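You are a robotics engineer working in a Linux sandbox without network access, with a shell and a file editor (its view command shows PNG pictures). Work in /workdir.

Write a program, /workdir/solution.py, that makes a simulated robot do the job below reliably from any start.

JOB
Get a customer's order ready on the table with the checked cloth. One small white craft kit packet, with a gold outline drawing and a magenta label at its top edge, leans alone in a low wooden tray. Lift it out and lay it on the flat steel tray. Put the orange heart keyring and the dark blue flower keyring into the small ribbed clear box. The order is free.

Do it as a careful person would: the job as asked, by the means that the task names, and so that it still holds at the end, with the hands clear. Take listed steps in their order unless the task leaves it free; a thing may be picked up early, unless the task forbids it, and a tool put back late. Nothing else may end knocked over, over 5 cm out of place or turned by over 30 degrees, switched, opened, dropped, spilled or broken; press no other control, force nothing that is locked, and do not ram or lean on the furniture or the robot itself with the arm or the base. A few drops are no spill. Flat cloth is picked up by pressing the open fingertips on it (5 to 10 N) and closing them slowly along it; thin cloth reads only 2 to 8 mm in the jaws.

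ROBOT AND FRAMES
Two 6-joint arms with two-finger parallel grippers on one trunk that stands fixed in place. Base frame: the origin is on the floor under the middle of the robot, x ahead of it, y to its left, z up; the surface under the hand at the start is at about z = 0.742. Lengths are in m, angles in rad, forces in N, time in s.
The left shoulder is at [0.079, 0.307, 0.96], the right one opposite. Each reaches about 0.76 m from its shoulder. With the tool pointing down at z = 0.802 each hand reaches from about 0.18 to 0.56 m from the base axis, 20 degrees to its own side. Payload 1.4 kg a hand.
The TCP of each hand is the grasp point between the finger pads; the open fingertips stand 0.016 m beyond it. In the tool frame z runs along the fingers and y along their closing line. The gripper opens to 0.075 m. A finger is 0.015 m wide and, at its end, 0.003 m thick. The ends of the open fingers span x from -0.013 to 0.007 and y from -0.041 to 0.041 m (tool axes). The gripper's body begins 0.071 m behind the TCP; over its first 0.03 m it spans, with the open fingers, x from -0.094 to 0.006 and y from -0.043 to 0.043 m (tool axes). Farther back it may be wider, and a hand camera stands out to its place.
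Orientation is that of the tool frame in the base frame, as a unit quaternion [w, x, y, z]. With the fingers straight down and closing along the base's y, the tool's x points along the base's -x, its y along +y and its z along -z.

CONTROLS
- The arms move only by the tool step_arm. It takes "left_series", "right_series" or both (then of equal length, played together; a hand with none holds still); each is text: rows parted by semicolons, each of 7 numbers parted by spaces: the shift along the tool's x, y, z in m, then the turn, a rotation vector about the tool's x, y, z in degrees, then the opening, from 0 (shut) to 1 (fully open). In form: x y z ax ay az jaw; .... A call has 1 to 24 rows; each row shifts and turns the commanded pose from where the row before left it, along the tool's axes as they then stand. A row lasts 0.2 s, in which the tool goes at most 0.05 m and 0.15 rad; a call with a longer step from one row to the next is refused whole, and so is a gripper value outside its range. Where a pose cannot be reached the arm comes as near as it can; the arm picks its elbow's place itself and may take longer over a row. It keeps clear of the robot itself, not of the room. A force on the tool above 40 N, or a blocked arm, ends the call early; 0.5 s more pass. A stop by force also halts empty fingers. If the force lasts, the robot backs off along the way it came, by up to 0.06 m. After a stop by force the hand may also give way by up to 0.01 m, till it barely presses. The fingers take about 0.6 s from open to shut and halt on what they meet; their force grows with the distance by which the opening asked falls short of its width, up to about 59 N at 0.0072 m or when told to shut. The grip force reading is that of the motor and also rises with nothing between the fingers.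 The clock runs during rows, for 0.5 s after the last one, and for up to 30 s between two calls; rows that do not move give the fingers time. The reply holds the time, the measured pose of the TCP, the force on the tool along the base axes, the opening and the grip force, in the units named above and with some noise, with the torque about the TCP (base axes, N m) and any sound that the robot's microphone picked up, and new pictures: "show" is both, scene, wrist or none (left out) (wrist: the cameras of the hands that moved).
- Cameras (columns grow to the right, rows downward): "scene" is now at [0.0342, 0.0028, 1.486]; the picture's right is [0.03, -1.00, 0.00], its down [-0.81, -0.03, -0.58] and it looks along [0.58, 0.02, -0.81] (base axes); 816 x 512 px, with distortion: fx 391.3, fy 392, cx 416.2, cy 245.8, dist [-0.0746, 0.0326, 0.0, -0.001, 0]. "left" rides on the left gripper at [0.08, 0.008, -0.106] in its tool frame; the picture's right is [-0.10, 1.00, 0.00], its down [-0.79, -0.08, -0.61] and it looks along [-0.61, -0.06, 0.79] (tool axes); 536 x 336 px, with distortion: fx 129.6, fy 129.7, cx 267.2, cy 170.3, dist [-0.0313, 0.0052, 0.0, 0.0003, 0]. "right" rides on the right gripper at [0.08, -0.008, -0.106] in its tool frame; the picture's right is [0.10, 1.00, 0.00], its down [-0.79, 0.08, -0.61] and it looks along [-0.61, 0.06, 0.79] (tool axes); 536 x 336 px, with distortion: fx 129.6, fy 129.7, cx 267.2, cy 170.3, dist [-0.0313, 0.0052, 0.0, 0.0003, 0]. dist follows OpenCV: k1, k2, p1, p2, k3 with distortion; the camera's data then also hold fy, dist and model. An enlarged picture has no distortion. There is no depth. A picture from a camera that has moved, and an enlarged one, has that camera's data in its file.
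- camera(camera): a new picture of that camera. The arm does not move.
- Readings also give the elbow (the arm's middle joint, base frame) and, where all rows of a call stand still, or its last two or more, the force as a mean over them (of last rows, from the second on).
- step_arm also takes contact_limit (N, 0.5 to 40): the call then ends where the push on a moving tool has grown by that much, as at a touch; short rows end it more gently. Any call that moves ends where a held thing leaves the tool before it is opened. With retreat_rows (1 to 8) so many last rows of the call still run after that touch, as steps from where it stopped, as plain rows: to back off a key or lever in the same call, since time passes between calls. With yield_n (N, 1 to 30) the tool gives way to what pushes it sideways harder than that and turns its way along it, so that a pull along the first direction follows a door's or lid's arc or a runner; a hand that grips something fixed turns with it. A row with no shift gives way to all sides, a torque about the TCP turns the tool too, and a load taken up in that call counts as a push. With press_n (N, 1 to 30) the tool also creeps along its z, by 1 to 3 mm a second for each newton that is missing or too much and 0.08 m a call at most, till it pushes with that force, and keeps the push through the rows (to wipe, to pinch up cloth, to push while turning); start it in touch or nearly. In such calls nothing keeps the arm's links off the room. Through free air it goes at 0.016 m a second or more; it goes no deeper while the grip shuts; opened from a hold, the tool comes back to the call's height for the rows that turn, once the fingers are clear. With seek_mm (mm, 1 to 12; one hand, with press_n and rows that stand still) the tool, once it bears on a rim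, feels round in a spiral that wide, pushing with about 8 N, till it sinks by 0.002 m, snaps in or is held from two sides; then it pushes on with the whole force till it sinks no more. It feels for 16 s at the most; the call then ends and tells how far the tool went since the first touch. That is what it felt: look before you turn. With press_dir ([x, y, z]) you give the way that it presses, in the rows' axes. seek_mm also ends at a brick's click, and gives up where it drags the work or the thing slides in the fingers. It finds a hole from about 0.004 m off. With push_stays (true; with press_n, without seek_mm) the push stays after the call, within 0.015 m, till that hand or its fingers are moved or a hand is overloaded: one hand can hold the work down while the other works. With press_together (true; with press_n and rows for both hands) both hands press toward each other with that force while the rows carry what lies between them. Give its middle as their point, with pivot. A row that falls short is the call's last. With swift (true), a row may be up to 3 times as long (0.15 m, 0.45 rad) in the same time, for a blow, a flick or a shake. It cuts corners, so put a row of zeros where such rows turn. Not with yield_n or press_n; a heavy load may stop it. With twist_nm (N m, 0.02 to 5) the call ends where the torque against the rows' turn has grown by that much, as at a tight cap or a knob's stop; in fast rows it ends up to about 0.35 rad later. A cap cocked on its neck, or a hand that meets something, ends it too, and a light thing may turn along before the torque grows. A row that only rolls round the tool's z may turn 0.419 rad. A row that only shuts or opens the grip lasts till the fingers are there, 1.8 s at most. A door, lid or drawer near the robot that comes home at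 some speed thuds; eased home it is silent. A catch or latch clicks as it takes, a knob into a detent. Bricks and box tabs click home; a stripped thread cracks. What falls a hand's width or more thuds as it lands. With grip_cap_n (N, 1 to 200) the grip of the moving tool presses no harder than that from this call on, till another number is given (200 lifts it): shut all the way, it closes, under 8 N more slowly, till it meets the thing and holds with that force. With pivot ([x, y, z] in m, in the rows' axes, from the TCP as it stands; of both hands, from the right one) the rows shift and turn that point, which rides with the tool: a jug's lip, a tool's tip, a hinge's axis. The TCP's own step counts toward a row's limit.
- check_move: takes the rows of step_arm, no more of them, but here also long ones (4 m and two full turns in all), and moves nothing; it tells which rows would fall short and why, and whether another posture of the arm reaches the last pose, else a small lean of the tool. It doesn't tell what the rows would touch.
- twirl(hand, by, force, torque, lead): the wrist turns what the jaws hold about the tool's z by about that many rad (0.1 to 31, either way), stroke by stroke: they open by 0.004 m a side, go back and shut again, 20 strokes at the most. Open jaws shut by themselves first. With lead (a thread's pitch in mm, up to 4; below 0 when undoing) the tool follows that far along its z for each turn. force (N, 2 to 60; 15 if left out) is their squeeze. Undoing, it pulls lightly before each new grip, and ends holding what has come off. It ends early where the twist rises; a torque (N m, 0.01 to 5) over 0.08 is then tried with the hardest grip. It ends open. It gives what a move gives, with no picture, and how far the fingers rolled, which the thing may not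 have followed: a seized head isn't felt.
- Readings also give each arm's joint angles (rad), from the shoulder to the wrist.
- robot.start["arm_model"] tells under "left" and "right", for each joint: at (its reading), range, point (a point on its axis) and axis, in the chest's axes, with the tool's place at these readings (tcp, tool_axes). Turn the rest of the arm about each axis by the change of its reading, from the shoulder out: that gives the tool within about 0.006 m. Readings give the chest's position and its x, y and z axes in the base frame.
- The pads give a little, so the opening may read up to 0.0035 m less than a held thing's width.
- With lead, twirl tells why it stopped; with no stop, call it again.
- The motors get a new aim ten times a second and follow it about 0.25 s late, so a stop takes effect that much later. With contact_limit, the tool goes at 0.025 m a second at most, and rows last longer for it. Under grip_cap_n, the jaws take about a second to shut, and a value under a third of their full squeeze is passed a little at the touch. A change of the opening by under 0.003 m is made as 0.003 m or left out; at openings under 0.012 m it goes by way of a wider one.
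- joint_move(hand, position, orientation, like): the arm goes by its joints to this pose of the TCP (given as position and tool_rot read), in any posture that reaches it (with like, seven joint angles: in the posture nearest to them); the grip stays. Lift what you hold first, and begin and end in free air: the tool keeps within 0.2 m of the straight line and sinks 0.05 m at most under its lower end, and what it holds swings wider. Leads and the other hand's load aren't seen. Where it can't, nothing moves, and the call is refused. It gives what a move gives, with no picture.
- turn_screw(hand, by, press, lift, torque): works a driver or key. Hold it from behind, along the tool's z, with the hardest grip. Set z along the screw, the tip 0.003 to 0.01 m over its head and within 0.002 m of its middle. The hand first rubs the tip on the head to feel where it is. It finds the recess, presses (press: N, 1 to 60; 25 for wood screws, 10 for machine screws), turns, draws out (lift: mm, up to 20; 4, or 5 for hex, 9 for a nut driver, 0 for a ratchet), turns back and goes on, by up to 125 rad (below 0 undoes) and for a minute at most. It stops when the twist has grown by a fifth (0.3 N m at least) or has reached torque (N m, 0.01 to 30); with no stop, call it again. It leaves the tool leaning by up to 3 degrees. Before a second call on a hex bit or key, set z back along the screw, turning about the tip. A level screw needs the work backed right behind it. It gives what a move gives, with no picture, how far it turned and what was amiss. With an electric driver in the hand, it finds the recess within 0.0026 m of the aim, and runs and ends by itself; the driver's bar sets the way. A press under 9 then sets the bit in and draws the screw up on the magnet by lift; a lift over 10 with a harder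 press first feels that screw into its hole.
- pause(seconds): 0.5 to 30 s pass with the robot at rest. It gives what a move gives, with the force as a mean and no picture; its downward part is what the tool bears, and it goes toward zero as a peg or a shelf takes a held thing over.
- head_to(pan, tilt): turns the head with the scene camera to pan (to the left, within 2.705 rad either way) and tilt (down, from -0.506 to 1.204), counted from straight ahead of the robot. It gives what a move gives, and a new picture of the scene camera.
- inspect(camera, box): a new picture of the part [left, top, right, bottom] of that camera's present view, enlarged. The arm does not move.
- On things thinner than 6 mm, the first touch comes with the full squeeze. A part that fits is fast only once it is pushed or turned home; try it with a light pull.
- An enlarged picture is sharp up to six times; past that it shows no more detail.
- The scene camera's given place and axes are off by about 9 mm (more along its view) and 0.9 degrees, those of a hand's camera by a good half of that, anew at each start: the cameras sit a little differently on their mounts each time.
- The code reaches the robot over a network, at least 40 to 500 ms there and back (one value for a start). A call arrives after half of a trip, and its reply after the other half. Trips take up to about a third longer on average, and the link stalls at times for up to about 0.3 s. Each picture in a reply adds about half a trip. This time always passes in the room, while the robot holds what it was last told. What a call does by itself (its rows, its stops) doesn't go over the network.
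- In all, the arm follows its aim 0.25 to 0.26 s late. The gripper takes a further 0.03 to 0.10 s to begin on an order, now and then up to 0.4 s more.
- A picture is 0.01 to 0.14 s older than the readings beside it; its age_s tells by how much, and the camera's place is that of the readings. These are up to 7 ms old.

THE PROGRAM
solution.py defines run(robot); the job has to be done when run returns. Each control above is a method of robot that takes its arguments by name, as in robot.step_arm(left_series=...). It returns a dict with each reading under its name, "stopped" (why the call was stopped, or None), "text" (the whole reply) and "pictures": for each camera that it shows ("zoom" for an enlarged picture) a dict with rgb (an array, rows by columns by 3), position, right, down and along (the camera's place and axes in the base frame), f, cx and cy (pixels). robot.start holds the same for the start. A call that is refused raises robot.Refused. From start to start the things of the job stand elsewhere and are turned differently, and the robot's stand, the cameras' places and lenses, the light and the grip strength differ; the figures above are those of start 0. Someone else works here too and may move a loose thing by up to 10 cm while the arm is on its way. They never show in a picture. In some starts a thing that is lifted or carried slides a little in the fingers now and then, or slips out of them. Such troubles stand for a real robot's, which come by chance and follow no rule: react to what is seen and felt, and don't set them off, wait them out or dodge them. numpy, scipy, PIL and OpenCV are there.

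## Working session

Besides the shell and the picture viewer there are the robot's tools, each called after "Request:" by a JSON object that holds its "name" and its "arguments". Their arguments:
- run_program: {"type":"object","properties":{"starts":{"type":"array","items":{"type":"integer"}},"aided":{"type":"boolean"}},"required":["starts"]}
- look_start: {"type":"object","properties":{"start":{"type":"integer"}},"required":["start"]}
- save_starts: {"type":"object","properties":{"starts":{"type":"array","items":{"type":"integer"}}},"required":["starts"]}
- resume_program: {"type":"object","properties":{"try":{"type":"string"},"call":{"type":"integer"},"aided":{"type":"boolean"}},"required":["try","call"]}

Start 0 reads:
time_s: 0.0
left_position: [0.2925, 0.413, 0.9813]
left_tool_rot: [-0.004, -0.002, 1.0, 0.005]
left_ft_force: [0.0, 0.2, 0.4]
left_ft_torque: [0.02, 0.03, 0.01]
left_opening: 0.075
left_finger_force: 0.0
left_joint angles: [-0.382, 0.101, 0.0, 1.714, 1.328, 1.583, -0.379]
left_elbow: [0.1031, 0.317, 1.2229]
right_position: [0.3187, -0.2291, 1.0203]
right_tool_rot: [-0.007, 0.001, 1.0, 0.0]
right_ft_force: [-0.5, 0.8, 0.0]
right_ft_torque: [0.01, 0.02, -0.02]
right_opening: 0.075
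right_finger_force: 0.2
right_joint angles: [0.229, 0.171, 0.0, 1.482, 1.501, 1.567, 0.23]
right_elbow: [0.123, -0.2851, 1.2201]
chest position: [-0.0001, -0.0001, 0.96]
chest axes: [[1.0, -0.0004, 0.0], [0.0004, 1.0, 0.0], [0.0, 0.0, 1.0]]
head pan, tilt: [0.035, 0.948]
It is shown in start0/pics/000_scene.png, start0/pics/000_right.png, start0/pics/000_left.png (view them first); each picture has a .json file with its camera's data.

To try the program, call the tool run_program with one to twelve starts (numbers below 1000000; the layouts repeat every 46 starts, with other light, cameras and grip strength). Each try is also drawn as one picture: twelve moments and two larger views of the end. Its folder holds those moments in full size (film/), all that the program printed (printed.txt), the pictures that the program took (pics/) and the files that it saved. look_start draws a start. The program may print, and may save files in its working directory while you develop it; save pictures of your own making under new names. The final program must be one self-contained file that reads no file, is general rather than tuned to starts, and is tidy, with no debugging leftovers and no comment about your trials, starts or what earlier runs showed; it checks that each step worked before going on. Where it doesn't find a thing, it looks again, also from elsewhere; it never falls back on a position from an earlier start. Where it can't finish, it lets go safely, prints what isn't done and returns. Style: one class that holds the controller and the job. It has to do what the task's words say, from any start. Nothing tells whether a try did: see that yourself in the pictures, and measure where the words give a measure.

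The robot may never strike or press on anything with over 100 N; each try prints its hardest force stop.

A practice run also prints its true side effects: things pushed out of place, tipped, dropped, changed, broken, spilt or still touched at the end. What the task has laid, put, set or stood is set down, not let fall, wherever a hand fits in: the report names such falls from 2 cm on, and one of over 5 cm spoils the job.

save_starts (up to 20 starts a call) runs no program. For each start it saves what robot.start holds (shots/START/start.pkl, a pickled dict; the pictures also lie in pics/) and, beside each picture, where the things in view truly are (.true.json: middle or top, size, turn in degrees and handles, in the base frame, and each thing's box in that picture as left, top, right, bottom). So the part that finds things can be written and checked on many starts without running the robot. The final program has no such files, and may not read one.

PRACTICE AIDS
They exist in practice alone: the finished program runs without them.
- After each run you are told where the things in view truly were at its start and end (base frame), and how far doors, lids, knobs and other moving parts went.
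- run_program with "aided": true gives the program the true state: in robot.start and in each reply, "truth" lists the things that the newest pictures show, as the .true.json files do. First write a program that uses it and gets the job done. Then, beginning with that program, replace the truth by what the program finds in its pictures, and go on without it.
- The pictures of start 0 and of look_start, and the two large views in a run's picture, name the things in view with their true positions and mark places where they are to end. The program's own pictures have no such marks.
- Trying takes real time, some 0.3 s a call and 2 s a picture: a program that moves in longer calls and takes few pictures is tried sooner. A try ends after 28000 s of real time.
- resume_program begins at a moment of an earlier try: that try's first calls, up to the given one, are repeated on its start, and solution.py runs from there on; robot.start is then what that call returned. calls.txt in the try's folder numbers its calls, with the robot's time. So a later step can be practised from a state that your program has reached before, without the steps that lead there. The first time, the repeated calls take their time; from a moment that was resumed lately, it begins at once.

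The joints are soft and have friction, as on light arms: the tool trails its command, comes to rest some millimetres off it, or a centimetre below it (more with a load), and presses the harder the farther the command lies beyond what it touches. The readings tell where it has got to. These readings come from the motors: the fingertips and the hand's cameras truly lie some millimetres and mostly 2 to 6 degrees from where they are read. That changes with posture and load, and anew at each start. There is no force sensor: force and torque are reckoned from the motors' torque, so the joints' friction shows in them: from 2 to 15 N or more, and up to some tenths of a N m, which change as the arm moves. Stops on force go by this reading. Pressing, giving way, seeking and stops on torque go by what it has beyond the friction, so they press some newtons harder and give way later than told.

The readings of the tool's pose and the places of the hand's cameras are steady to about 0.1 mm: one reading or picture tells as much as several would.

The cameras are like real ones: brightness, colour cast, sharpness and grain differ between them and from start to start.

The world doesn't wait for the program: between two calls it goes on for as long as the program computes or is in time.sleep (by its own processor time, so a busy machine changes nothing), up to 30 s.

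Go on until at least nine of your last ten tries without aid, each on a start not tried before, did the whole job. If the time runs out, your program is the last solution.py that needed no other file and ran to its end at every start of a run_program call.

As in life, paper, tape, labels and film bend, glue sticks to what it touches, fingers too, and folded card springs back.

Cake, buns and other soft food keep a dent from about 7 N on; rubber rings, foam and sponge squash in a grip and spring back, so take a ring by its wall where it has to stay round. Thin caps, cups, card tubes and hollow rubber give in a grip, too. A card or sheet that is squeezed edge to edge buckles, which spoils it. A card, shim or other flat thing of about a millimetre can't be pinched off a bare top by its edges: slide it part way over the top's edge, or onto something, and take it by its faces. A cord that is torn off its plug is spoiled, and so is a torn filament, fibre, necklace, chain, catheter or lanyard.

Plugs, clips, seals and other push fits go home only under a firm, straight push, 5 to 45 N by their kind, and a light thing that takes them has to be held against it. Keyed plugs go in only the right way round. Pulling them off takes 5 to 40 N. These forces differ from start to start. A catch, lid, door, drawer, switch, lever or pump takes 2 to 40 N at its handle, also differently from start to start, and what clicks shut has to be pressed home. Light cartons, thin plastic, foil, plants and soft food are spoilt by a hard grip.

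```bash
cd /workdir; ls -laR . | head -50; cat start0/pics/*.json; nproc; python3 -c "import cv2, scipy, numpy; print(cv2.__version__, scipy.__version__, numpy.__version__)"; python3 --version
```

```text
.:
total 16
drwxr-xr-x  4 agent agent 4096 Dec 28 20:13 .
drwxr-xr-x 22 root  root  4096 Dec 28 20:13 ..
drwxr-xr-x  2 agent agent 4096 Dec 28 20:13 pics
drwxr-xr-x  3 agent agent 4096 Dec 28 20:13 start0

./pics:
total 8
drwxr-xr-x 2 agent agent 4096 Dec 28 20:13 .
drwxr-xr-x 4 agent agent 4096 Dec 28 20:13 ..

./start0:
total 12
drwxr-xr-x 3 agent agent 4096 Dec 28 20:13 .
drwxr-xr-x 4 agent agent 4096 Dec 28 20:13 ..
drwxr-xr-x 2 agent agent 4096 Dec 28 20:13 pics

./start0/pics:
total 1268
drwxr-xr-x 2 agent agent   4096 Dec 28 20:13 .
drwxr-xr-x 3 agent agent   4096 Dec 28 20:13 ..
-rw-r--r-- 1 agent agent    271 Jan  1  1970 000_left.json
-rw-r--r-- 1 agent agent 260231 Jan  1  1970 000_left.png
-rw-r--r-- 1 agent agent    273 Jan  1  1970 000_right.json
-rw-r--r-- 1 agent agent 296094 Jan  1  1970 000_right.png
-rw-r--r-- 1 agent agent    272 Jan  1  1970 000_scene.json
-rw-r--r-- 1 agent agent 714000 Jan  1  1970 000_scene.png
{"position": [0.213, 0.4195, 1.0886], "right": [0.0958, 0.9953, 0.01], "down": [0.7913, -0.0821, 0.6059], "along": [0.6039, -0.0501, -0.7954], "f": 129.6, "cx": 267.2, "cy": 170.3, "fy": 129.7, "dist": [-0.0313, 0.0052, 0.0, 0.0003, 0], "model": "radial", "age_s": 0.043}{"position": [0.2403, -0.2364, 1.1271], "right": [-0.094, 0.9956, 0.0008], "down": [0.7955, 0.0746, 0.6015], "along": [0.5988, 0.0571, -0.7989], "f": 129.6, "cx": 267.2, "cy": 170.3, "fy": 129.7, "dist": [-0.0313, 0.0052, 0.0, 0.0003, 0], "model": "radial", "age_s": 0.035}{"position": [0.0342, 0.0028, 1.486], "right": [0.0349, -0.9994, 0.0], "down": [-0.8118, -0.0284, -0.5833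], "along": [0.5829, 0.0204, -0.8123], "f": 391.3, "cx": 416.2, "cy": 245.8, "fy": 392.0, "dist": [-0.0746, 0.0326, 0.0, -0.001, 0], "model": "radial", "age_s": 0.016}2
4.12.0 1.16.1 2.3.5
Python 3.13.15
```

View /workdir/start0/pics/000_scene.png

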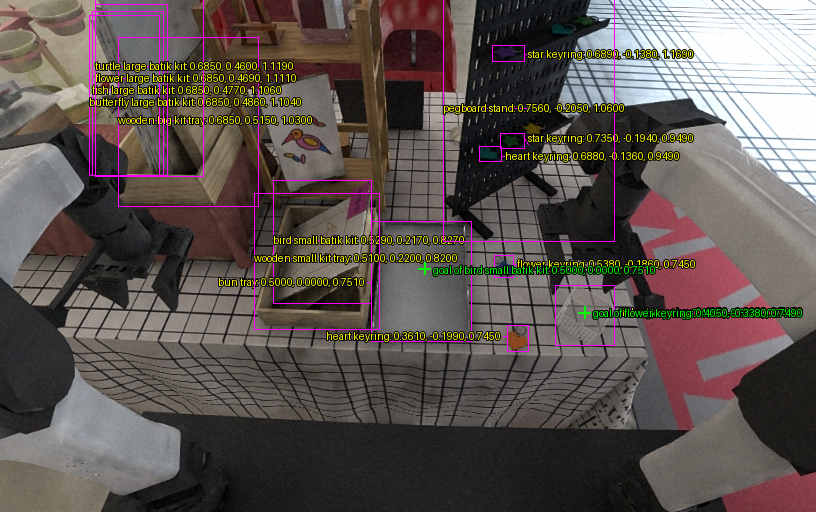

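View /workdir/start0/pics/000_right.png

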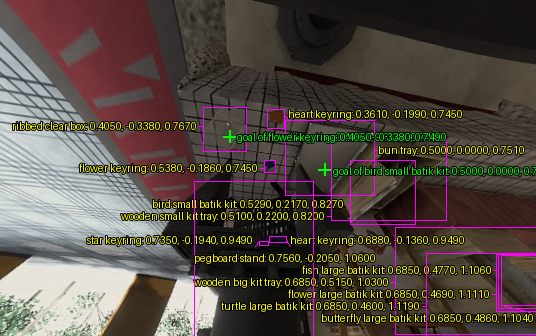

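View /workdir/start0/pics/000_left.png

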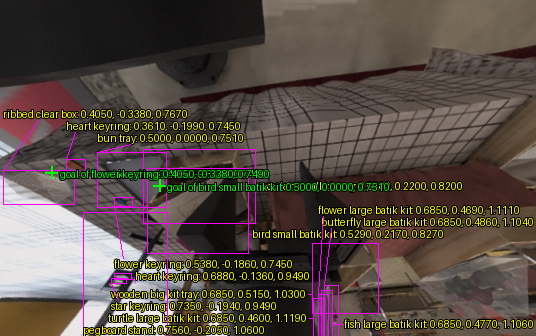

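Request:
{"name": "save_starts", "arguments": {"starts": [0,1,2,3,4,5,6,7,8,9,10,11,12,13,14,15,16,17,18,19]}}

```text
shots/0: start.pkl, pics/000_scene.true.json, pics/000_right.true.json, pics/000_left.true.json
shots/1: start.pkl, pics/000_scene.true.json, pics/000_right.true.json, pics/000_left.true.json
shots/2: start.pkl, pics/000_scene.true.json, pics/000_right.true.json, pics/000_left.true.json
shots/3: start.pkl, pics/000_scene.true.json, pics/000_right.true.json, pics/000_left.true.json
shots/4: start.pkl, pics/000_scene.true.json, pics/000_right.true.json, pics/000_left.true.json
shots/5: start.pkl, pics/000_scene.true.json, pics/000_right.true.json, pics/000_left.true.json
shots/6: start.pkl, pics/000_scene.true.json, pics/000_right.true.json, pics/000_left.true.json
shots/7: start.pkl, pics/000_scene.true.json, pics/000_right.true.json, pics/000_left.true.json
shots/8: start.pkl, pics/000_scene.true.json, pics/000_right.true.json, pics/000_left.true.json
shots/9: start.pkl, pics/000_scene.true.json, pics/000_right.true.json, pics/000_left.true.json
shots/10: start.pkl, pics/000_scene.true.json, pics/000_right.true.json, pics/000_left.true.json
shots/11: start.pkl, pics/000_scene.true.json, pics/000_right.true.json, pics/000_left.true.json
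shots/12: start.pkl, pics/000_scene.true.json, pics/000_right.true.json, pics/000_left.true.json
shots/13: start.pkl, pics/000_scene.true.json, pics/000_right.true.json, pics/000_left.true.json
shots/14: start.pkl, pics/000_scene.true.json, pics/000_right.true.json, pics/000_left.true.json
shots/15: start.pkl, pics/000_scene.true.json, pics/000_right.true.json, pics/000_left.true.json
shots/16: start.pkl, pics/000_scene.true.json, pics/000_right.true.json, pics/000_left.true.json
shots/17: start.pkl, pics/000_scene.true.json, pics/000_right.true.json, pics/000_left.true.json
shots/18: start.pkl, pics/000_scene.true.json, pics/000_right.true.json, pics/000_left.true.json
shots/19: start.pkl, pics/000_scene.true.json, pics/000_right.true.json, pics/000_left.true.json
```

```bash
cd /workdir; ls shots/0 shots/0/pics; cat shots/0/pics/000_scene.true.json; python3 -c "
import pickle
d=pickle.load(open('shots/0/start.pkl','rb'))
for k,v in d.items():
    if k=='pictures':
        for c,p in v.items(): print(c,{a:(b if a!='rgb' else b.shape) for a,b in p.items()})
    else: print(k,repr(v))
"
```

```text
shots/0:
pics
start.pkl

shots/0/pics:
000_left.json
000_left.png
000_left.true.json
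000_right.json
000_right.png
000_right.true.json
000_scene.json
000_scene.png
000_scene.true.json
{"time_s": 0.0, "things": [{"name": "bird small batik kit", "centre": [0.529, 0.217, 0.827], "size": [0.218, 0.255, 0.007], "yaw": 180.0, "tilt": 37, "foot_top_z": [0.748, 0.907], "box": [273, 180, 371, 303]}, {"name": "bun tray", "centre": [0.5, 0.0, 0.751], "size": [0.3, 0.2, 0.018], "yaw": 180.0, "tilt": 0, "foot_top_z": [0.742, 0.76], "box": [371, 221, 471, 341]}, {"name": "heart keyring", "centre": [0.361, -0.199, 0.745], "size": [0.044, 0.065, 0.007], "yaw": -116.0, "tilt": 1, "foot_top_z": [0.741, 0.749], "box": [507, 325, 528, 351]}, {"name": "ribbed clear box", "centre": [0.405, -0.338, 0.767], "size": [0.085, 0.085, 0.05], "yaw": -125.0, "tilt": 0, "foot_top_z": [0.742, 0.792], "box": [555, 285, 614, 345]}, {"name": "flower keyring", "centre": [0.538, -0.186, 0.745], "size": [0.04, 0.063, 0.007], "yaw": -65.0, "tilt": 1, "foot_top_z": [0.741, 0.749], "box": [494, 255, 513, 277]}, {"name": "wooden small kit tray", "centre": [0.51, 0.22, 0.82], "size": [0.28, 0.215, 0.156], "yaw": 180.0, "tilt": 0, "foot_top_z": [0.742, 0.898], "box": [254, 193, 379, 329]}, {"name": "heart keyring", "centre": [0.688, -0.136, 0.949], "size": [0.044, 0.065, 0.007], "yaw": -141.0, "tilt": 1, "foot_top_z": [0.945, 0.953], "box": [479, 146, 501, 161]}, {"name": "wooden big kit tray", "centre": [0.685, 0.515, 1.03], "size": [0.3, 0.2, 0.203], "yaw": 180.0, "tilt": 0, "foot_top_z": [0.929, 1.132], "box": [118, 37, 258, 206]}, {"name": "star keyring", "centre": [0.689, -0.138, 1.169], "size": [0.042, 0.06, 0.007], "yaw": -141.0, "tilt": 1, "foot_top_z": [1.165, 1.173], "box": [492, 45, 524, 61]}, {"name": "fish large batik kit", "centre": [0.685, 0.477, 1.106], "size": [0.27, 0.35, 0.007], "yaw":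 180.0, "tilt": 77, "foot_top_z": [0.935, 1.278], "box": [92, 11, 163, 175]}, {"name": "butterfly large batik kit", "centre": [0.685, 0.486, 1.104], "size": [0.27, 0.345, 0.008], "yaw": 180.0, "tilt": 77, "foot_top_z": [0.935, 1.273], "box": [89, 15, 159, 175]}, {"name": "flower large batik kit", "centre": [0.685, 0.469, 1.111], "size": [0.27, 0.36, 0.007], "yaw": 180.0, "tilt": 77, "foot_top_z": [0.935, 1.287], "box": [95, 4, 167, 175]}, {"name": "turtle large batik kit", "centre": [0.685, 0.46, 1.119], "size": [0.27, 0.375, 0.007], "yaw": 180.0, "tilt": 77, "foot_top_z": [0.935, 1.302], "box": [95, -23, 203, 176]}, {"name": "star keyring", "centre": [0.735, -0.194, 0.949], "size": [0.042, 0.06, 0.007], "yaw": -141.0, "tilt": 1, "foot_top_z": [0.945, 0.953], "box": [500, 133, 524, 148]}, {"name": "pegboard stand", "centre": [0.756, -0.205, 1.06], "size": [0.314, 0.16, 0.637], "yaw": 129.0, "tilt": 0, "foot_top_z": [0.742, 1.379], "box": [443, -26, 614, 241]}]}stopped None
text 'time_s: 0.0\nleft_position: [0.2925, 0.413, 0.9813]\nleft_tool_rot: [-0.004, -0.002, 1.0, 0.005]\nleft_ft_force: [0.0, 0.2, 0.4]\nleft_ft_torque: [0.02, 0.03, 0.01]\nleft_opening: 0.075\nleft_finger_force: 0.0\nleft_joint angles: [-0.382, 0.101, 0.0, 1.714, 1.328, 1.583, -0.379]\nleft_elbow: [0.1031, 0.317, 1.2229]\nright_position: [0.3187, -0.2291, 1.0203]\nright_tool_rot: [-0.007, 0.001, 1.0, 0.0]\nright_ft_force: [-0.5, 0.8, 0.0]\nright_ft_torque: [0.01, 0.02, -0.02]\nright_opening: 0.075\nright_finger_force: 0.2\nright_joint angles: [0.229, 0.171, 0.0, 1.482, 1.501, 1.567, 0.23]\nright_elbow: [0.123, -0.2851, 1.2201]\nchest position: [-0.0001, -0.0001, 0.96]\nchest axes: [[1.0, -0.0004, 0.0], [0.0004, 1.0, 0.0], [0.0, 0.0, 1.0]]\nhead pan, tilt: [0.035, 0.948]'
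time_s 0.0
left_position [0.2925, 0.413, 0.9813]
left_tool_rot [-0.004, -0.002, 1.0, 0.005]
left_ft_force [0.0, 0.2, 0.4]
left_ft_torque [0.02, 0.03, 0.01]
left_opening 0.075
left_finger_force 0.0
left_joint angles [-0.382, 0.101, 0.0, 1.714, 1.328, 1.583, -0.379]
left_elbow [0.1031, 0.317, 1.2229]
right_position [0.3187, -0.2291, 1.0203]
right_tool_rot [-0.007, 0.001, 1.0, 0.0]
right_ft_force [-0.5, 0.8, 0.0]
right_ft_torque [0.01, 0.02, -0.02]
right_opening 0.075
right_finger_force 0.2
right_joint angles [0.229, 0.171, 0.0, 1.482, 1.501, 1.567, 0.23]
right_elbow [0.123, -0.2851, 1.2201]
chest position [-0.0001, -0.0001, 0.96]
chest axes [[1.0, -0.0004, 0.0], [0.0004, 1.0, 0.0], [0.0, 0.0, 1.0]]
head pan, tilt [0.035, 0.948]
scene {'position': array([0.0342, 0.0028, 1.486 ]), 'right': array([ 0.0349, -0.9994,  0.    ]), 'down': array([-0.8118, -0.0284, -0.5833]), 'along': array([ 0.5829,  0.0204, -0.8123]), 'f': 391.3, 'cx': 416.2, 'cy': 245.8, 'fy': 392.0, 'dist': array([-0.0746,  0.0326,  0.    , -0.001 ,  0.    ]), 'model': 'radial', 'age_s': 0.016, 'rgb': (512, 816, 3)}
right {'position': array([ 0.2403, -0.2364,  1.1271]), 'right': array([-9.400e-02,  9.956e-01,  8.000e-04]), 'down': array([0.7955, 0.0746, 0.6015]), 'along': array([ 0.5988,  0.0571, -0.7989]), 'f': 129.6, 'cx': 267.2, 'cy': 170.3, 'fy': 129.7, 'dist': array([-0.0313,  0.0052,  0.    ,  0.0003,  0.    ]), 'model': 'radial', 'age_s': 0.035, 'rgb': (336, 536, 3)}
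left {'position': array([0.213 , 0.4195, 1.0886]), 'right': array([0.0958, 0.9953, 0.01  ]), 'down': array([ 0.7913, -0.0821,  0.6059]), 'along': array([ 0.6039, -0.0501, -0.7954]), 'f': 129.6, 'cx': 267.2, 'cy': 170.3, 'fy': 129.7, 'dist': array([-0.0313,  0.0052,  0.    ,  0.0003,  0.    ]), 'model': 'radial', 'age_s': 0.043, 'rgb': (336, 536, 3)}
arm_model {'left': {'at': [-0.38205, 0.1014, 0.0, 1.71461, 1.3275, 1.58336, -0.37891], 'range': [[-2.58309, 3.01942], [-1.53589, 2.05949], [0.0, 0.0], [0.03491, 3.05433], [-1.53589, 1.53589], [0.03491, 3.10669], [-2.05949, 2.05949]], 'point': [[0.06, 0.3, -0.0409], [0.0786, 0.3074, 0.0], [0.0786, 0.3074, 0.0], [0.1034, 0.3174, 0.2626], [0.3374, 0.4114, 0.2614], [0.3739, 0.4261, 0.1873], [0.3371, 0.4118, 0.1521]], 'axis': [[0.0, 0.0, -1.0], [-0.3728, 0.9279, 0.0], [0.0, 0.0, 0.0], [-0.3728, 0.9279, 0.0], [-0.3728, 0.9279, 0.0], [0.9279, 0.3728, -0.0019], [0.0065, -0.011, 0.9999]], 'slides': [False, False, False, False, False, False, False], 'tcp': [0.2922, 0.4131, 0.0214], 'tool_axes': [[-1.0, -0.0032, 0.0065], [-0.0031, 0.9999, 0.011], [-0.0065, 0.011, -0.9999]]}, 'right': {'at': [0.22846, 0.17087, 0.0, 1.48213, 1.50168, 1.568, 0.23056], 'range': [[-2.58309, 3.01942], [-1.53589, 2.05949], [0.0, 0.0], [0.03491, 3.05433], [-1.53589, 1.53589], [0.03491, 3.10669], [-2.05949, 2.05949]], 'point': [[0.06, -0.3, -0.0409], [0.0795, -0.2954, 0.0], [0.0795, -0.2954, 0.0], [0.1232, -0.2853, 0.2602], [0.3658, -0.2289, 0.2999], [0.4033, -0.2202, 0.2254], [0.3644, -0.2291, 0.1906]], 'axis': [[0.0, 0.0, 1.0], [-0.2264, 0.974, 0.0], [0.0, 0.0, 0.0], [-0.2264, 0.974, 0.0], [-0.2264, 0.974, 0.0], [-0.9739, -0.2264, 0.013], [-0.0133, -0.0002, -0.9999]], 'slides': [False, False, False, False, False, False, False], 'tcp': [0.3187, -0.2291, 0.0602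], 'tool_axes': [[-0.9999, 0.0021, 0.0133], [0.0021, 1.0, -0.0002], [-0.0133, -0.0002, -0.9999]]}}
```

View /workdir/shots/0/pics/000_scene.png

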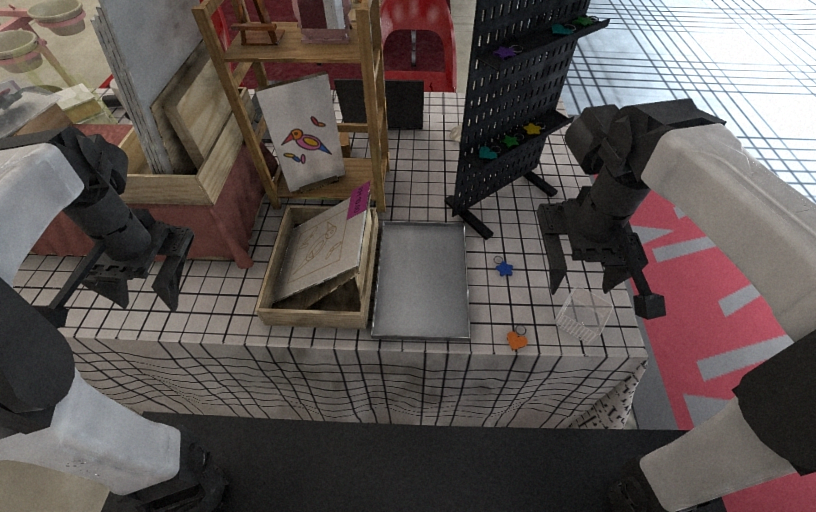

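Request:
{"name": "save_starts", "arguments": {"starts": [20,21,22,23,24,25,26,27,28,29,30,31,32,33,34,35]}}

```text
shots/20: start.pkl, pics/000_scene.true.json, pics/000_right.true.json, pics/000_left.true.json
shots/21: start.pkl, pics/000_scene.true.json, pics/000_right.true.json, pics/000_left.true.json
shots/22: start.pkl, pics/000_scene.true.json, pics/000_right.true.json, pics/000_left.true.json
shots/23: start.pkl, pics/000_scene.true.json, pics/000_right.true.json, pics/000_left.true.json
shots/24: start.pkl, pics/000_scene.true.json, pics/000_right.true.json, pics/000_left.true.json
shots/25: start.pkl, pics/000_scene.true.json, pics/000_right.true.json, pics/000_left.true.json
shots/26: start.pkl, pics/000_scene.true.json, pics/000_right.true.json, pics/000_left.true.json
shots/27: start.pkl, pics/000_scene.true.json, pics/000_right.true.json, pics/000_left.true.json
shots/28: start.pkl, pics/000_scene.true.json, pics/000_right.true.json, pics/000_left.true.json
shots/29: start.pkl, pics/000_scene.true.json, pics/000_right.true.json, pics/000_left.true.json
shots/30: start.pkl, pics/000_scene.true.json, pics/000_right.true.json, pics/000_left.true.json
shots/31: start.pkl, pics/000_scene.true.json, pics/000_right.true.json, pics/000_left.true.json
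shots/32: start.pkl, pics/000_scene.true.json, pics/000_right.true.json, pics/000_left.true.json
shots/33: start.pkl, pics/000_scene.true.json, pics/000_right.true.json, pics/000_left.true.json
shots/34: start.pkl, pics/000_scene.true.json, pics/000_right.true.json, pics/000_left.true.json
shots/35: start.pkl, pics/000_scene.true.json, pics/000_right.true.json, pics/000_left.true.json
```

```bash
cd /workdir; cat > tab.py <<'E'
import json,glob,pickle,sys
for s in sorted(int(p.split('/')[1]) for p in glob.glob('shots/*')):
    t=json.load(open(f'shots/{s}/pics/000_scene.true.json'))['things']
    d=pickle.load(open(f'shots/{s}/start.pkl','rb'))
    print('==',s,d['left_position'],d['right_position'],d['head pan, tilt'],d['pictures']['scene']['position'])
    for x in t:
        if x['centre'][2]<0.9 or 'peg' in x['name'] or 'big' in x['name']:
            print('   ',x['name'],x['centre'],x['size'],x['yaw'],x['tilt'],x['foot_top_z'])
E
python3 tab.py | head -200
```

```text
== 0 [0.2925, 0.413, 0.9813] [0.3187, -0.2291, 1.0203] [0.035, 0.948] [0.0342 0.0028 1.486 ]
    bird small batik kit [0.529, 0.217, 0.827] [0.218, 0.255, 0.007] 180.0 37 [0.748, 0.907]
    bun tray [0.5, 0.0, 0.751] [0.3, 0.2, 0.018] 180.0 0 [0.742, 0.76]
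    heart keyring [0.361, -0.199, 0.745] [0.044, 0.065, 0.007] -116.0 1 [0.741, 0.749]
    ribbed clear box [0.405, -0.338, 0.767] [0.085, 0.085, 0.05] -125.0 0 [0.742, 0.792]
    flower keyring [0.538, -0.186, 0.745] [0.04, 0.063, 0.007] -65.0 1 [0.741, 0.749]
    wooden small kit tray [0.51, 0.22, 0.82] [0.28, 0.215, 0.156] 180.0 0 [0.742, 0.898]
    wooden big kit tray [0.685, 0.515, 1.03] [0.3, 0.2, 0.203] 180.0 0 [0.929, 1.132]
    pegboard stand [0.756, -0.205, 1.06] [0.314, 0.16, 0.637] 129.0 0 [0.742, 1.379]
== 1 [0.2935, 0.4157, 0.9822] [0.275, -0.1884, 1.028] [0.124, 0.845] [0.0403 0.0108 1.4947]
    bird small batik kit [0.529, 0.217, 0.827] [0.218, 0.255, 0.007] 180.0 37 [0.748, 0.907]
    bun tray [0.5, 0.0, 0.751] [0.3, 0.2, 0.018] 180.0 0 [0.742, 0.76]
    heart keyring [0.463, -0.143, 0.745] [0.044, 0.065, 0.007] 90.0 1 [0.741, 0.749]
    ribbed clear box [0.386, -0.346, 0.767] [0.085, 0.085, 0.05] 112.0 0 [0.742, 0.792]
    flower keyring [0.534, -0.234, 0.745] [0.04, 0.063, 0.007] -102.0 1 [0.741, 0.749]
    wooden small kit tray [0.51, 0.22, 0.82] [0.28, 0.215, 0.156] 180.0 0 [0.742, 0.898]
    wooden big kit tray [0.685, 0.515, 1.03] [0.3, 0.2, 0.203] 180.0 0 [0.929, 1.132]
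== 2 [0.2794, 0.4418, 0.9819] [0.2754, -0.1885, 1.0196] [0.272, 1.166] [0.0151 0.0171 1.4704]
    bird small batik kit [0.58, 0.267, 0.827] [0.218, 0.255, 0.007] 180.0 37 [0.748, 0.907]
    bun tray [0.55, 0.05, 0.751] [0.3, 0.2, 0.018] 180.0 0 [0.742, 0.76]
    heart keyring [0.446, -0.171, 0.745] [0.044, 0.065, 0.007] 135.0 1 [0.741, 0.749]
    ribbed clear box [0.535, -0.279, 0.767] [0.085, 0.085, 0.05] -120.0 0 [0.742, 0.792]
    flower keyring [0.56, -0.12, 0.745] [0.04, 0.063, 0.007] 73.0 1 [0.741, 0.749]
    wooden small kit tray [0.56, 0.27, 0.82] [0.28, 0.215, 0.156] 180.0 0 [0.742, 0.898]
== 3 [0.2806, 0.4362, 1.0016] [0.2903, -0.164, 0.9839] [0.232, 1.08] [0.0226 0.0162 1.4761]
    bird small batik kit [0.58, 0.267, 0.827] [0.218, 0.255, 0.007] 180.0 37 [0.748, 0.907]
    bun tray [0.55, 0.05, 0.751] [0.3, 0.2, 0.018] 180.0 0 [0.742, 0.76]
    heart keyring [0.506, -0.151, 0.745] [0.044, 0.065, 0.007] -55.0 1 [0.741, 0.749]
    ribbed clear box [0.475, -0.27, 0.767] [0.085, 0.085, 0.05] 144.0 0 [0.742, 0.792]
    flower keyring [0.596, -0.202, 0.745] [0.04, 0.063, 0.007] 135.0 1 [0.741, 0.749]
    wooden small kit tray [0.56, 0.27, 0.82] [0.28, 0.215, 0.156] 180.0 0 [0.742, 0.898]
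== 4 [0.2872, 0.4224, 0.9823] [0.293, -0.159, 0.9831] [0.209, 1.166] [0.0174 0.0135 1.4672]
    bird small batik kit [0.579, 0.217, 0.827] [0.218, 0.255, 0.007] 180.0 37 [0.748, 0.907]
    bun tray [0.55, 0.0, 0.751] [0.3, 0.2, 0.018] 180.0 0 [0.742, 0.76]
    heart keyring [0.463, -0.156, 0.745] [0.044, 0.065, 0.007] -121.0 1 [0.741, 0.749]
    ribbed clear box [0.476, -0.26, 0.767] [0.085, 0.085, 0.05] 86.0 0 [0.742, 0.792]
    flower keyring [0.587, -0.259, 0.745] [0.04, 0.063, 0.007] -3.0 1 [0.741, 0.749]
    wooden small kit tray [0.56, 0.22, 0.82] [0.28, 0.215, 0.156] 180.0 0 [0.742, 0.898]
== 5 [0.2799, 0.4367, 0.9835] [0.2885, -0.1661, 0.9834] [0.056, 1.077] [0.0246 0.004  1.4764]
    bird small batik kit [0.53, 0.267, 0.827] [0.218, 0.255, 0.007] 180.0 37 [0.748, 0.907]
    bun tray [0.5, 0.05, 0.751] [0.3, 0.2, 0.018] 180.0 0 [0.742, 0.76]
    heart keyring [0.421, -0.158, 0.745] [0.044, 0.065, 0.007] 19.0 1 [0.741, 0.749]
    ribbed clear box [0.525, -0.281, 0.767] [0.085, 0.085, 0.05] 161.0 0 [0.742, 0.792]
    flower keyring [0.514, -0.136, 0.745] [0.04, 0.063, 0.007] 157.0 1 [0.741, 0.749]
    wooden small kit tray [0.51, 0.27, 0.82] [0.28, 0.215, 0.156] 180.0 0 [0.742, 0.898]
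    wooden big kit tray [0.685, 0.565, 1.03] [0.3, 0.2, 0.203] 180.0 0 [0.929, 1.132]
== 6 [0.2859, 0.4293, 1.0234] [0.3338, -0.2057, 0.9831] [-0.133, 1.038] [ 0.027  -0.0098  1.4792]
    bird small batik kit [0.529, 0.217, 0.827] [0.218, 0.255, 0.007] 180.0 37 [0.748, 0.907]
    bun tray [0.5, 0.0, 0.751] [0.3, 0.2, 0.018] 180.0 0 [0.742, 0.76]
    heart keyring [0.368, -0.153, 0.745] [0.044, 0.065, 0.007] 63.0 1 [0.741, 0.749]
    ribbed clear box [0.427, -0.254, 0.767] [0.085, 0.085, 0.05] -174.0 0 [0.742, 0.792]
    flower keyring [0.542, -0.156, 0.745] [0.04, 0.063, 0.007] -1.0 1 [0.741, 0.749]
    wooden big kit tray [0.685, 0.515, 1.03] [0.3, 0.2, 0.203] 180.0 0 [0.929, 1.132]
    wooden small kit tray [0.51, 0.22, 0.82] [0.28, 0.215, 0.156] 180.0 0 [0.742, 0.898]
    pegboard stand [0.756, -0.205, 1.06] [0.314, 0.16, 0.637] 129.0 0 [0.742, 1.379]
== 7 [0.2602, 0.4679, 0.9813] [0.3076, -0.1263, 0.9837] [-0.03, 0.963] [ 0.0331 -0.0025  1.4848]
    bird small batik kit [0.58, 0.317, 0.827] [0.218, 0.255, 0.007] 180.0 37 [0.748, 0.907]
    bun tray [0.55, 0.1, 0.751] [0.3, 0.2, 0.018] 180.0 0 [0.742, 0.76]
    heart keyring [0.446, -0.076, 0.745] [0.044, 0.065, 0.007] 86.0 1 [0.741, 0.749]
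    ribbed clear box [0.453, -0.227, 0.767] [0.085, 0.085, 0.05] 99.0 0 [0.742, 0.792]
    flower keyring [0.592, -0.038, 0.745] [0.04, 0.063, 0.007] -99.0 1 [0.741, 0.749]
    wooden small kit tray [0.56, 0.32, 0.82] [0.28, 0.215, 0.156] 180.0 0 [0.742, 0.898]
== 8 [0.2811, 0.4331, 1.0042] [0.3368, -0.2051, 0.9833] [-0.091, 1.077] [ 0.0244 -0.0065  1.4764]
    bird small batik kit [0.53, 0.267, 0.827] [0.218, 0.255, 0.007] 180.0 37 [0.748, 0.907]
    bun tray [0.5, 0.05, 0.751] [0.3, 0.2, 0.018] 180.0 0 [0.742, 0.76]
    heart keyring [0.442, -0.126, 0.745] [0.044, 0.065, 0.007] -149.0 1 [0.741, 0.749]
    ribbed clear box [0.382, -0.298, 0.767] [0.085, 0.085, 0.05] -120.0 0 [0.742, 0.792]
    flower keyring [0.542, -0.193, 0.745] [0.04, 0.063, 0.007] -49.0 1 [0.741, 0.749]
    wooden small kit tray [0.51, 0.27, 0.82] [0.28, 0.215, 0.156] 180.0 0 [0.742, 0.898]
    wooden big kit tray [0.685, 0.565, 1.03] [0.3, 0.2, 0.203] 180.0 0 [0.929, 1.132]
    pegboard stand [0.756, -0.155, 1.06] [0.314, 0.16, 0.637] 129.0 0 [0.742, 1.379]
== 9 [0.2723, 0.4484, 0.9621] [0.3089, -0.1339, 0.9869] [0.248, 1.127] [0.0186 0.0163 1.4729]
    bird small batik kit [0.58, 0.267, 0.827] [0.218, 0.255, 0.007] 180.0 37 [0.748, 0.907]
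    bun tray [0.55, 0.05, 0.751] [0.3, 0.2, 0.018] 180.0 0 [0.742, 0.76]
    heart keyring [0.482, -0.123, 0.745] [0.044, 0.065, 0.007] 168.0 1 [0.741, 0.749]
    ribbed clear box [0.535, -0.275, 0.767] [0.085, 0.085, 0.05] 106.0 0 [0.742, 0.792]
    flower keyring [0.596, -0.092, 0.745] [0.04, 0.063, 0.007] -76.0 1 [0.741, 0.749]
    wooden small kit tray [0.56, 0.27, 0.82] [0.28, 0.215, 0.156] 180.0 0 [0.742, 0.898]
== 10 [0.2879, 0.4256, 0.9808] [0.3322, -0.2104, 0.9836] [0.175, 1.018] [0.0282 0.0131 1.4808]
    bird small batik kit [0.579, 0.217, 0.827] [0.218, 0.255, 0.007] 180.0 37 [0.748, 0.907]
    bun tray [0.55, 0.0, 0.751] [0.3, 0.2, 0.018] 180.0 0 [0.742, 0.76]
    heart keyring [0.412, -0.175, 0.745] [0.044, 0.065, 0.007] -128.0 1 [0.741, 0.749]
    ribbed clear box [0.571, -0.332, 0.767] [0.085, 0.085, 0.05] -26.0 0 [0.742, 0.792]
    flower keyring [0.581, -0.155, 0.745] [0.04, 0.063, 0.007] 166.0 1 [0.741, 0.749]
    wooden small kit tray [0.56, 0.22, 0.82] [0.28, 0.215, 0.156] 180.0 0 [0.742, 0.898]
== 11 [0.266, 0.46, 0.9814] [0.2537, -0.0973, 1.0261] [0.346, 1.058] [0.022  0.0245 1.4777]
    bird small batik kit [0.58, 0.317, 0.827] [0.218, 0.255, 0.007] 180.0 37 [0.748, 0.907]
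    bun tray [0.55, 0.1, 0.751] [0.3, 0.2, 0.018] 180.0 0 [0.742, 0.76]
    heart keyring [0.456, -0.133, 0.745] [0.044, 0.065, 0.007] 37.0 1 [0.741, 0.749]
    ribbed clear box [0.54, -0.243, 0.767] [0.085, 0.085, 0.05] -96.0 0 [0.742, 0.792]
    flower keyring [0.545, -0.06, 0.745] [0.04, 0.063, 0.007] -130.0 1 [0.741, 0.749]
    wooden small kit tray [0.56, 0.32, 0.82] [0.28, 0.215, 0.156] 180.0 0 [0.742, 0.898]
== 12 [0.2902, 0.4184, 0.9812] [0.3061, -0.2476, 0.9832] [-0.169, 0.843] [ 0.0398 -0.0147  1.4949]
    bird small batik kit [0.579, 0.217, 0.827] [0.218, 0.255, 0.007] 180.0 37 [0.748, 0.907]
    bun tray [0.55, 0.0, 0.751] [0.3, 0.2, 0.018] 180.0 0 [0.742, 0.76]
    heart keyring [0.442, -0.222, 0.745] [0.044, 0.065, 0.007] -88.0 1 [0.741, 0.749]
    ribbed clear box [0.547, -0.33, 0.767] [0.085, 0.085, 0.05] 177.0 0 [0.742, 0.792]
    flower keyring [0.54, -0.188, 0.745] [0.04, 0.063, 0.007] -75.0 1 [0.741, 0.749]
    wooden small kit tray [0.56, 0.22, 0.82] [0.28, 0.215, 0.156] 180.0 0 [0.742, 0.898]
    wooden big kit tray [0.735, 0.515, 1.03] [0.3, 0.2, 0.203] 180.0 0 [0.929, 1.132]
== 13 [0.2978, 0.4005, 0.9822] [0.2837, -0.2729, 0.9829] [-0.239, 1.18] [ 0.0145 -0.0148  1.4696]
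    bird small batik kit [0.479, 0.217, 0.827] [0.218, 0.255, 0.007] 180.0 37 [0.748, 0.907]
    bun tray [0.45, 0.0, 0.751] [0.3, 0.2, 0.018] 180.0 0 [0.742, 0.76]
    heart keyring [0.314, -0.272, 0.745] [0.044, 0.065, 0.007] -22.0 1 [0.741, 0.749]
    ribbed clear box [0.437, -0.333, 0.767] [0.085, 0.085, 0.05] -131.0 0 [0.742, 0.792]
    flower keyring [0.493, -0.198, 0.745] [0.04, 0.063, 0.007] 33.0 1 [0.741, 0.749]
    wooden small kit tray [0.46, 0.22, 0.82] [0.28, 0.215, 0.156] 180.0 0 [0.742, 0.898]
    wooden big kit tray [0.635, 0.515, 1.03] [0.3, 0.2, 0.203] 180.0 0 [0.929, 1.132]
    pegboard stand [0.706, -0.205, 1.06] [0.314, 0.16, 0.637] 129.0 0 [0.742, 1.379]
== 14 [0.2846, 0.4264, 0.9808] [0.3361, -0.2059, 0.9837] [0.059, 1.196] [0.0149 0.0037 1.4685]
    bird small batik kit [0.579, 0.217, 0.827] [0.218, 0.255, 0.007] 180.0 37 [0.748, 0.907]
    bun tray [0.55, 0.0, 0.751] [0.3, 0.2, 0.018] 180.0 0 [0.742, 0.76]
    heart keyring [0.426, -0.189, 0.745] [0.044, 0.065, 0.007] -107.0 1 [0.741, 0.749]
    ribbed clear box [0.45, -0.279, 0.767] [0.085, 0.085, 0.05] -83.0 0 [0.742, 0.792]
    flower keyring [0.573, -0.149, 0.745] [0.04, 0.063, 0.007] 160.0 1 [0.741, 0.749]
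    wooden small kit tray [0.56, 0.22, 0.82] [0.28, 0.215, 0.156] 180.0 0 [0.742, 0.898]
== 15 [0.2661, 0.4565, 0.9825] [0.2917, -0.161, 0.9836] [0.202, 0.817] [0.0408 0.0179 1.4972]
    bird small batik kit [0.53, 0.317, 0.827] [0.218, 0.255, 0.007] 180.0 37 [0.748, 0.907]
    bun tray [0.5, 0.1, 0.751] [0.3, 0.2, 0.018] 180.0 0 [0.742, 0.76]
    heart keyring [0.389, -0.097, 0.745] [0.044, 0.065, 0.007] -72.0 1 [0.741, 0.749]
    ribbed clear box [0.468, -0.258, 0.767] [0.085, 0.085, 0.05] 109.0 0 [0.742, 0.792]
    flower keyring [0.528, -0.102, 0.745] [0.04, 0.063, 0.007] -108.0 1 [0.741, 0.749]
    wooden small kit tray [0.51, 0.32, 0.82] [0.28, 0.215, 0.156] 180.0 0 [0.742, 0.898]
    wooden big kit tray [0.685, 0.615, 1.03] [0.3, 0.2, 0.203] 180.0 0 [0.929, 1.132]
== 16 [0.2775, 0.4393, 0.9805] [0.2923, -0.1615, 0.983] [0.25, 1.068] [0.0232 0.0176 1.477 ]
    bird small batik kit [0.58, 0.267, 0.827] [0.218, 0.255, 0.007] 180.0 37 [0.748, 0.907]
    bun tray [0.55, 0.05, 0.751] [0.3, 0.2, 0.018] 180.0 0 [0.742, 0.76]
    heart keyring [0.417, -0.154, 0.745] [0.044, 0.065, 0.007] 46.0 1 [0.741, 0.749]
    ribbed clear box [0.503, -0.297, 0.767] [0.085, 0.085, 0.05] -67.0 0 [0.742, 0.792]
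    flower keyring [0.577, -0.117, 0.745] [0.04, 0.063, 0.007] -107.0 1 [0.741, 0.749]
    wooden small kit tray [0.56, 0.27, 0.82] [0.28, 0.215, 0.156] 180.0 0 [0.742, 0.898]
== 17 [0.2969, 0.4085, 0.9812] [0.3381, -0.2527, 1.0192] [-0.099, 1.035] [ 0.0275 -0.0074  1.4793]
    bird small batik kit [0.479, 0.217, 0.827] [0.218, 0.255, 0.007] -180.0 37 [0.748, 0.907]
    bun tray [0.45, 0.0, 0.751] [0.3, 0.2, 0.018] -180.0 0 [0.742, 0.76]
    heart keyring [0.317, -0.204, 0.745] [0.044, 0.065, 0.007] -160.0 1 [0.741, 0.749]
    ribbed clear box [0.425, -0.351, 0.767] [0.085, 0.085, 0.05] 117.0 0 [0.742, 0.792]
    flower keyring [0.478, -0.184, 0.745] [0.04, 0.063, 0.007] -17.0 1 [0.741, 0.749]
    wooden small kit tray [0.46, 0.22, 0.82] [0.28, 0.215, 0.156] -180.0 0 [0.742, 0.898]
    wooden big kit tray [0.635, 0.515, 1.03] [0.3, 0.2, 0.203] 180.0 0 [0.929, 1.132]
    pegboard stand [0.706, -0.205, 1.06] [0.314, 0.16, 0.637] 129.0 0 [0.742, 1.379]
== 18 [0.2791, 0.4441, 0.9828] [0.3295, -0.2172, 0.9836] [-0.183, 1.065] [ 0.0244 -0.0131  1.4772]
    bird small batik kit [0.53, 0.267, 0.827] [0.218, 0.255, 0.007] 180.0 37 [0.748, 0.907]
    bun tray [0.5, 0.05, 0.751] [0.3, 0.2, 0.018] 180.0 0 [0.742, 0.76]
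    heart keyring [0.368, -0.133, 0.745] [0.044, 0.065, 0.007] 98.0 1 [0.741, 0.749]
    ribbed clear box [0.515, -0.278, 0.767] [0.085, 0.085, 0.05] -17.0 0 [0.742, 0.792]
    flower keyring [0.454, -0.107, 0.745] [0.04, 0.063, 0.007] -126.0 1 [0.741, 0.749]
    wooden small kit tray [0.51, 0.27, 0.82] [0.28, 0.215, 0.156] 180.0 0 [0.742, 0.898]
    wooden big kit tray [0.685, 0.565, 1.03] [0.3, 0.2, 0.203] 180.0 0 [0.929, 1.132]
    pegboard stand [0.756, -0.155, 1.06] [0.314, 0.16, 0.637] 129.0 0 [0.742, 1.379]
== 19 [0.283, 0.4353, 1.0037] [0.2946, -0.1578, 1.013] [0.089, 0.988] [0.0312 0.0069 1.483 ]
    bird small batik kit [0.53, 0.267, 0.827] [0.218, 0.255, 0.007] 180.0 37 [0.748, 0.907]
    bun tray [0.5, 0.05, 0.751] [0.3, 0.2, 0.018] 180.0 0 [0.742, 0.76]
    heart keyring [0.379, -0.091, 0.745] [0.044, 0.065, 0.007] 100.0 1 [0.741, 0.749]
    ribbed clear box [0.382, -0.228, 0.767] [0.085, 0.085, 0.05] -176.0 0 [0.742, 0.792]
    flower keyring [0.545, -0.278, 0.745] [0.04, 0.063, 0.007] -33.0 1 [0.741, 0.749]
    wooden small kit tray [0.51, 0.27, 0.82] [0.28, 0.215, 0.156] 180.0 0 [0.742, 0.898]
    wooden big kit tray [0.685, 0.565, 1.03] [0.3, 0.2, 0.203] 180.0 0 [0.929, 1.132]
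== 20 [0.2614, 0.4627, 1.0211] [0.3107, -0.1225, 0.9833] [0.372, 1.011] [0.0247 0.0275 1.4812]
    bird small batik kit [0.53, 0.317, 0.827] [0.218, 0.255, 0.007] 180.0 37 [0.748, 0.907]
    bun tray [0.5, 0.1, 0.751] [0.3, 0.2, 0.018] 180.0 0 [0.742, 0.76]
    heart keyring [0.369, -0.066, 0.745] [0.044, 0.065, 0.007] -86.0 1 [0.741, 0.749]
    ribbed clear box [0.416, -0.234, 0.767] [0.085, 0.085, 0.05] -26.0 0 [0.742, 0.792]
    flower keyring [0.509, -0.081, 0.745] [0.04, 0.063, 0.007] -84.0 1 [0.741, 0.749]
    wooden small kit tray [0.51, 0.32, 0.82] [0.28, 0.215, 0.156] 180.0 0 [0.742, 0.898]
    wooden big kit tray [0.685, 0.615, 1.03] [0.3, 0.2, 0.203] 180.0 0 [0.929, 1.132]
== 21 [0.2767, 0.4415, 0.9817] [0.2817, -0.1772, 1.026] [0.11, 0.976] [0.0361 0.0091 1.4777]
    bird small batik kit [0.58, 0.267, 0.827] [0.218, 0.255, 0.007] 180.0 37 [0.748, 0.907]
    bun tray [0.55, 0.05, 0.751] [0.3, 0.2, 0.018] 180.0 0 [0.742, 0.76]
    heart keyring [0.472, -0.129, 0.745] [0.044, 0.065, 0.007] 52.0 1 [0.741, 0.749]
    ribbed clear box [0.531, -0.282, 0.767] [0.085, 0.085, 0.05] -173.0 0 [0.742, 0.792]
    flower keyring [0.6, -0.146, 0.745] [0.04, 0.063, 0.007] -96.0 1 [0.741, 0.749]
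    wooden small kit tray [0.56, 0.27, 0.82] [0.28, 0.215, 0.156] 180.0 0 [0.742, 0.898]
== 22 [0.2821, 0.4361, 1.0268] [0.3261, -0.2219, 0.9838] [-0.007, 1.03] [ 2.8400e-02 -5.0000e-04  1.4798e+00]
    bird small batik kit [0.53, 0.267, 0.827] [0.218, 0.255, 0.007] 180.0 37 [0.748, 0.907]
    bun tray [0.5, 0.05, 0.751] [0.3, 0.2, 0.018] 180.0 0 [0.742, 0.76]
    heart keyring [0.388, -0.271, 0.745] [0.044, 0.065, 0.007] 46.0 1 [0.741, 0.749]
    ribbed clear box [0.524, -0.213, 0.767] [0.085, 0.085, 0.05] -80.0 0 [0.742, 0.792]
    flower keyring [0.553, -0.111, 0.745] [0.04, 0.063, 0.007] -158.0 1 [0.741, 0.749]
    wooden small kit tray [0.51, 0.27, 0.82] [0.28, 0.215, 0.156] 180.0 0 [0.742, 0.898]
    wooden big kit tray [0.685, 0.565, 1.03] [0.3, 0.2, 0.203] 180.0 0 [0.929, 1.132]
== 23 [0.2919, 0.4171, 0.983] [0.2824, -0.1774, 1.0215] [-0.154, 1.119] [ 0.0206 -0.0104  1.4735]
    bird small batik kit [0.529, 0.217, 0.827] [0.218, 0.255, 0.007] 180.0 37 [0.748, 0.907]
    bun tray [0.5, 0.0, 0.751] [0.3, 0.2, 0.018] 180.0 0 [0.742, 0.76]
    heart keyring [0.401, -0.239, 0.745] [0.044, 0.065, 0.007] -11.0 1 [0.741, 0.749]
    ribbed clear box [0.529, -0.316, 0.767] [0.085, 0.085, 0.05] 102.0 0 [0.742, 0.792]
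    flower keyring [0.45, -0.146, 0.745] [0.04, 0.063, 0.007] 114.0 1 [0.741, 0.749]
    wooden small kit tray [0.51, 0.22, 0.82] [0.28, 0.215, 0.156] 180.0 0 [0.742, 0.898]
    wooden big kit tray [0.685, 0.515, 1.03] [0.3, 0.2, 0.203] 180.0 0 [0.929, 1.132]
== 24 [0.2802, 0.4342, 0.98] [0.3189, -0.2317, 0.9837] [0.257, 1.126] [0.0187 0.017  1.473 ]
    bird small batik kit [0.53, 0.267, 0.827] [0.218, 0.255, 0.007] 180.0 37 [0.748, 0.907]
    bun tray [0.5, 0.05, 0.751] [0.3, 0.2, 0.018] 180.0 0 [0.742, 0.76]
    heart keyring [0.354, -0.154, 0.745] [0.044, 0.065, 0.007] 174.0 1 [0.741, 0.749]
    ribbed clear box [0.518, -0.279, 0.767] [0.085, 0.085, 0.05] 90.0 0 [0.742, 0.792]
    flower keyring [0.539, -0.178, 0.745] [0.04, 0.063, 0.007] -92.0 1 [0.741, 0.749]
    wooden small kit tray [0.51, 0.27, 0.82] [0.28, 0.215, 0.156] 180.0 0 [0.742, 0.898]
    wooden big kit tray [0.685, 0.565, 1.03] [0.3, 0.2, 0.203] 180.0 0 [0.929, 1.132]
== 25 [0.274, 0.4466, 1.0061] [0.331, -0.2127, 0.9834] [-0.075, 1.045] [ 0.027  -0.0055  1.4787]
    bird small batik kit [0.53, 0.267, 0.827] [0.218, 0.255, 0.007] 180.0 37 [0.748, 0.907]
    bun tray [0.5, 0.05, 0.751] [0.3, 0.2, 0.018] 180.0 0 [0.742, 0.76]
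    heart keyring [0.397, -0.1, 0.745] [0.044, 0.065, 0.007] 66.0 1 [0.741, 0.749]Exception ignored on flushing sys.stdout:
BrokenPipeError: [Errno 32] Broken pipe
```

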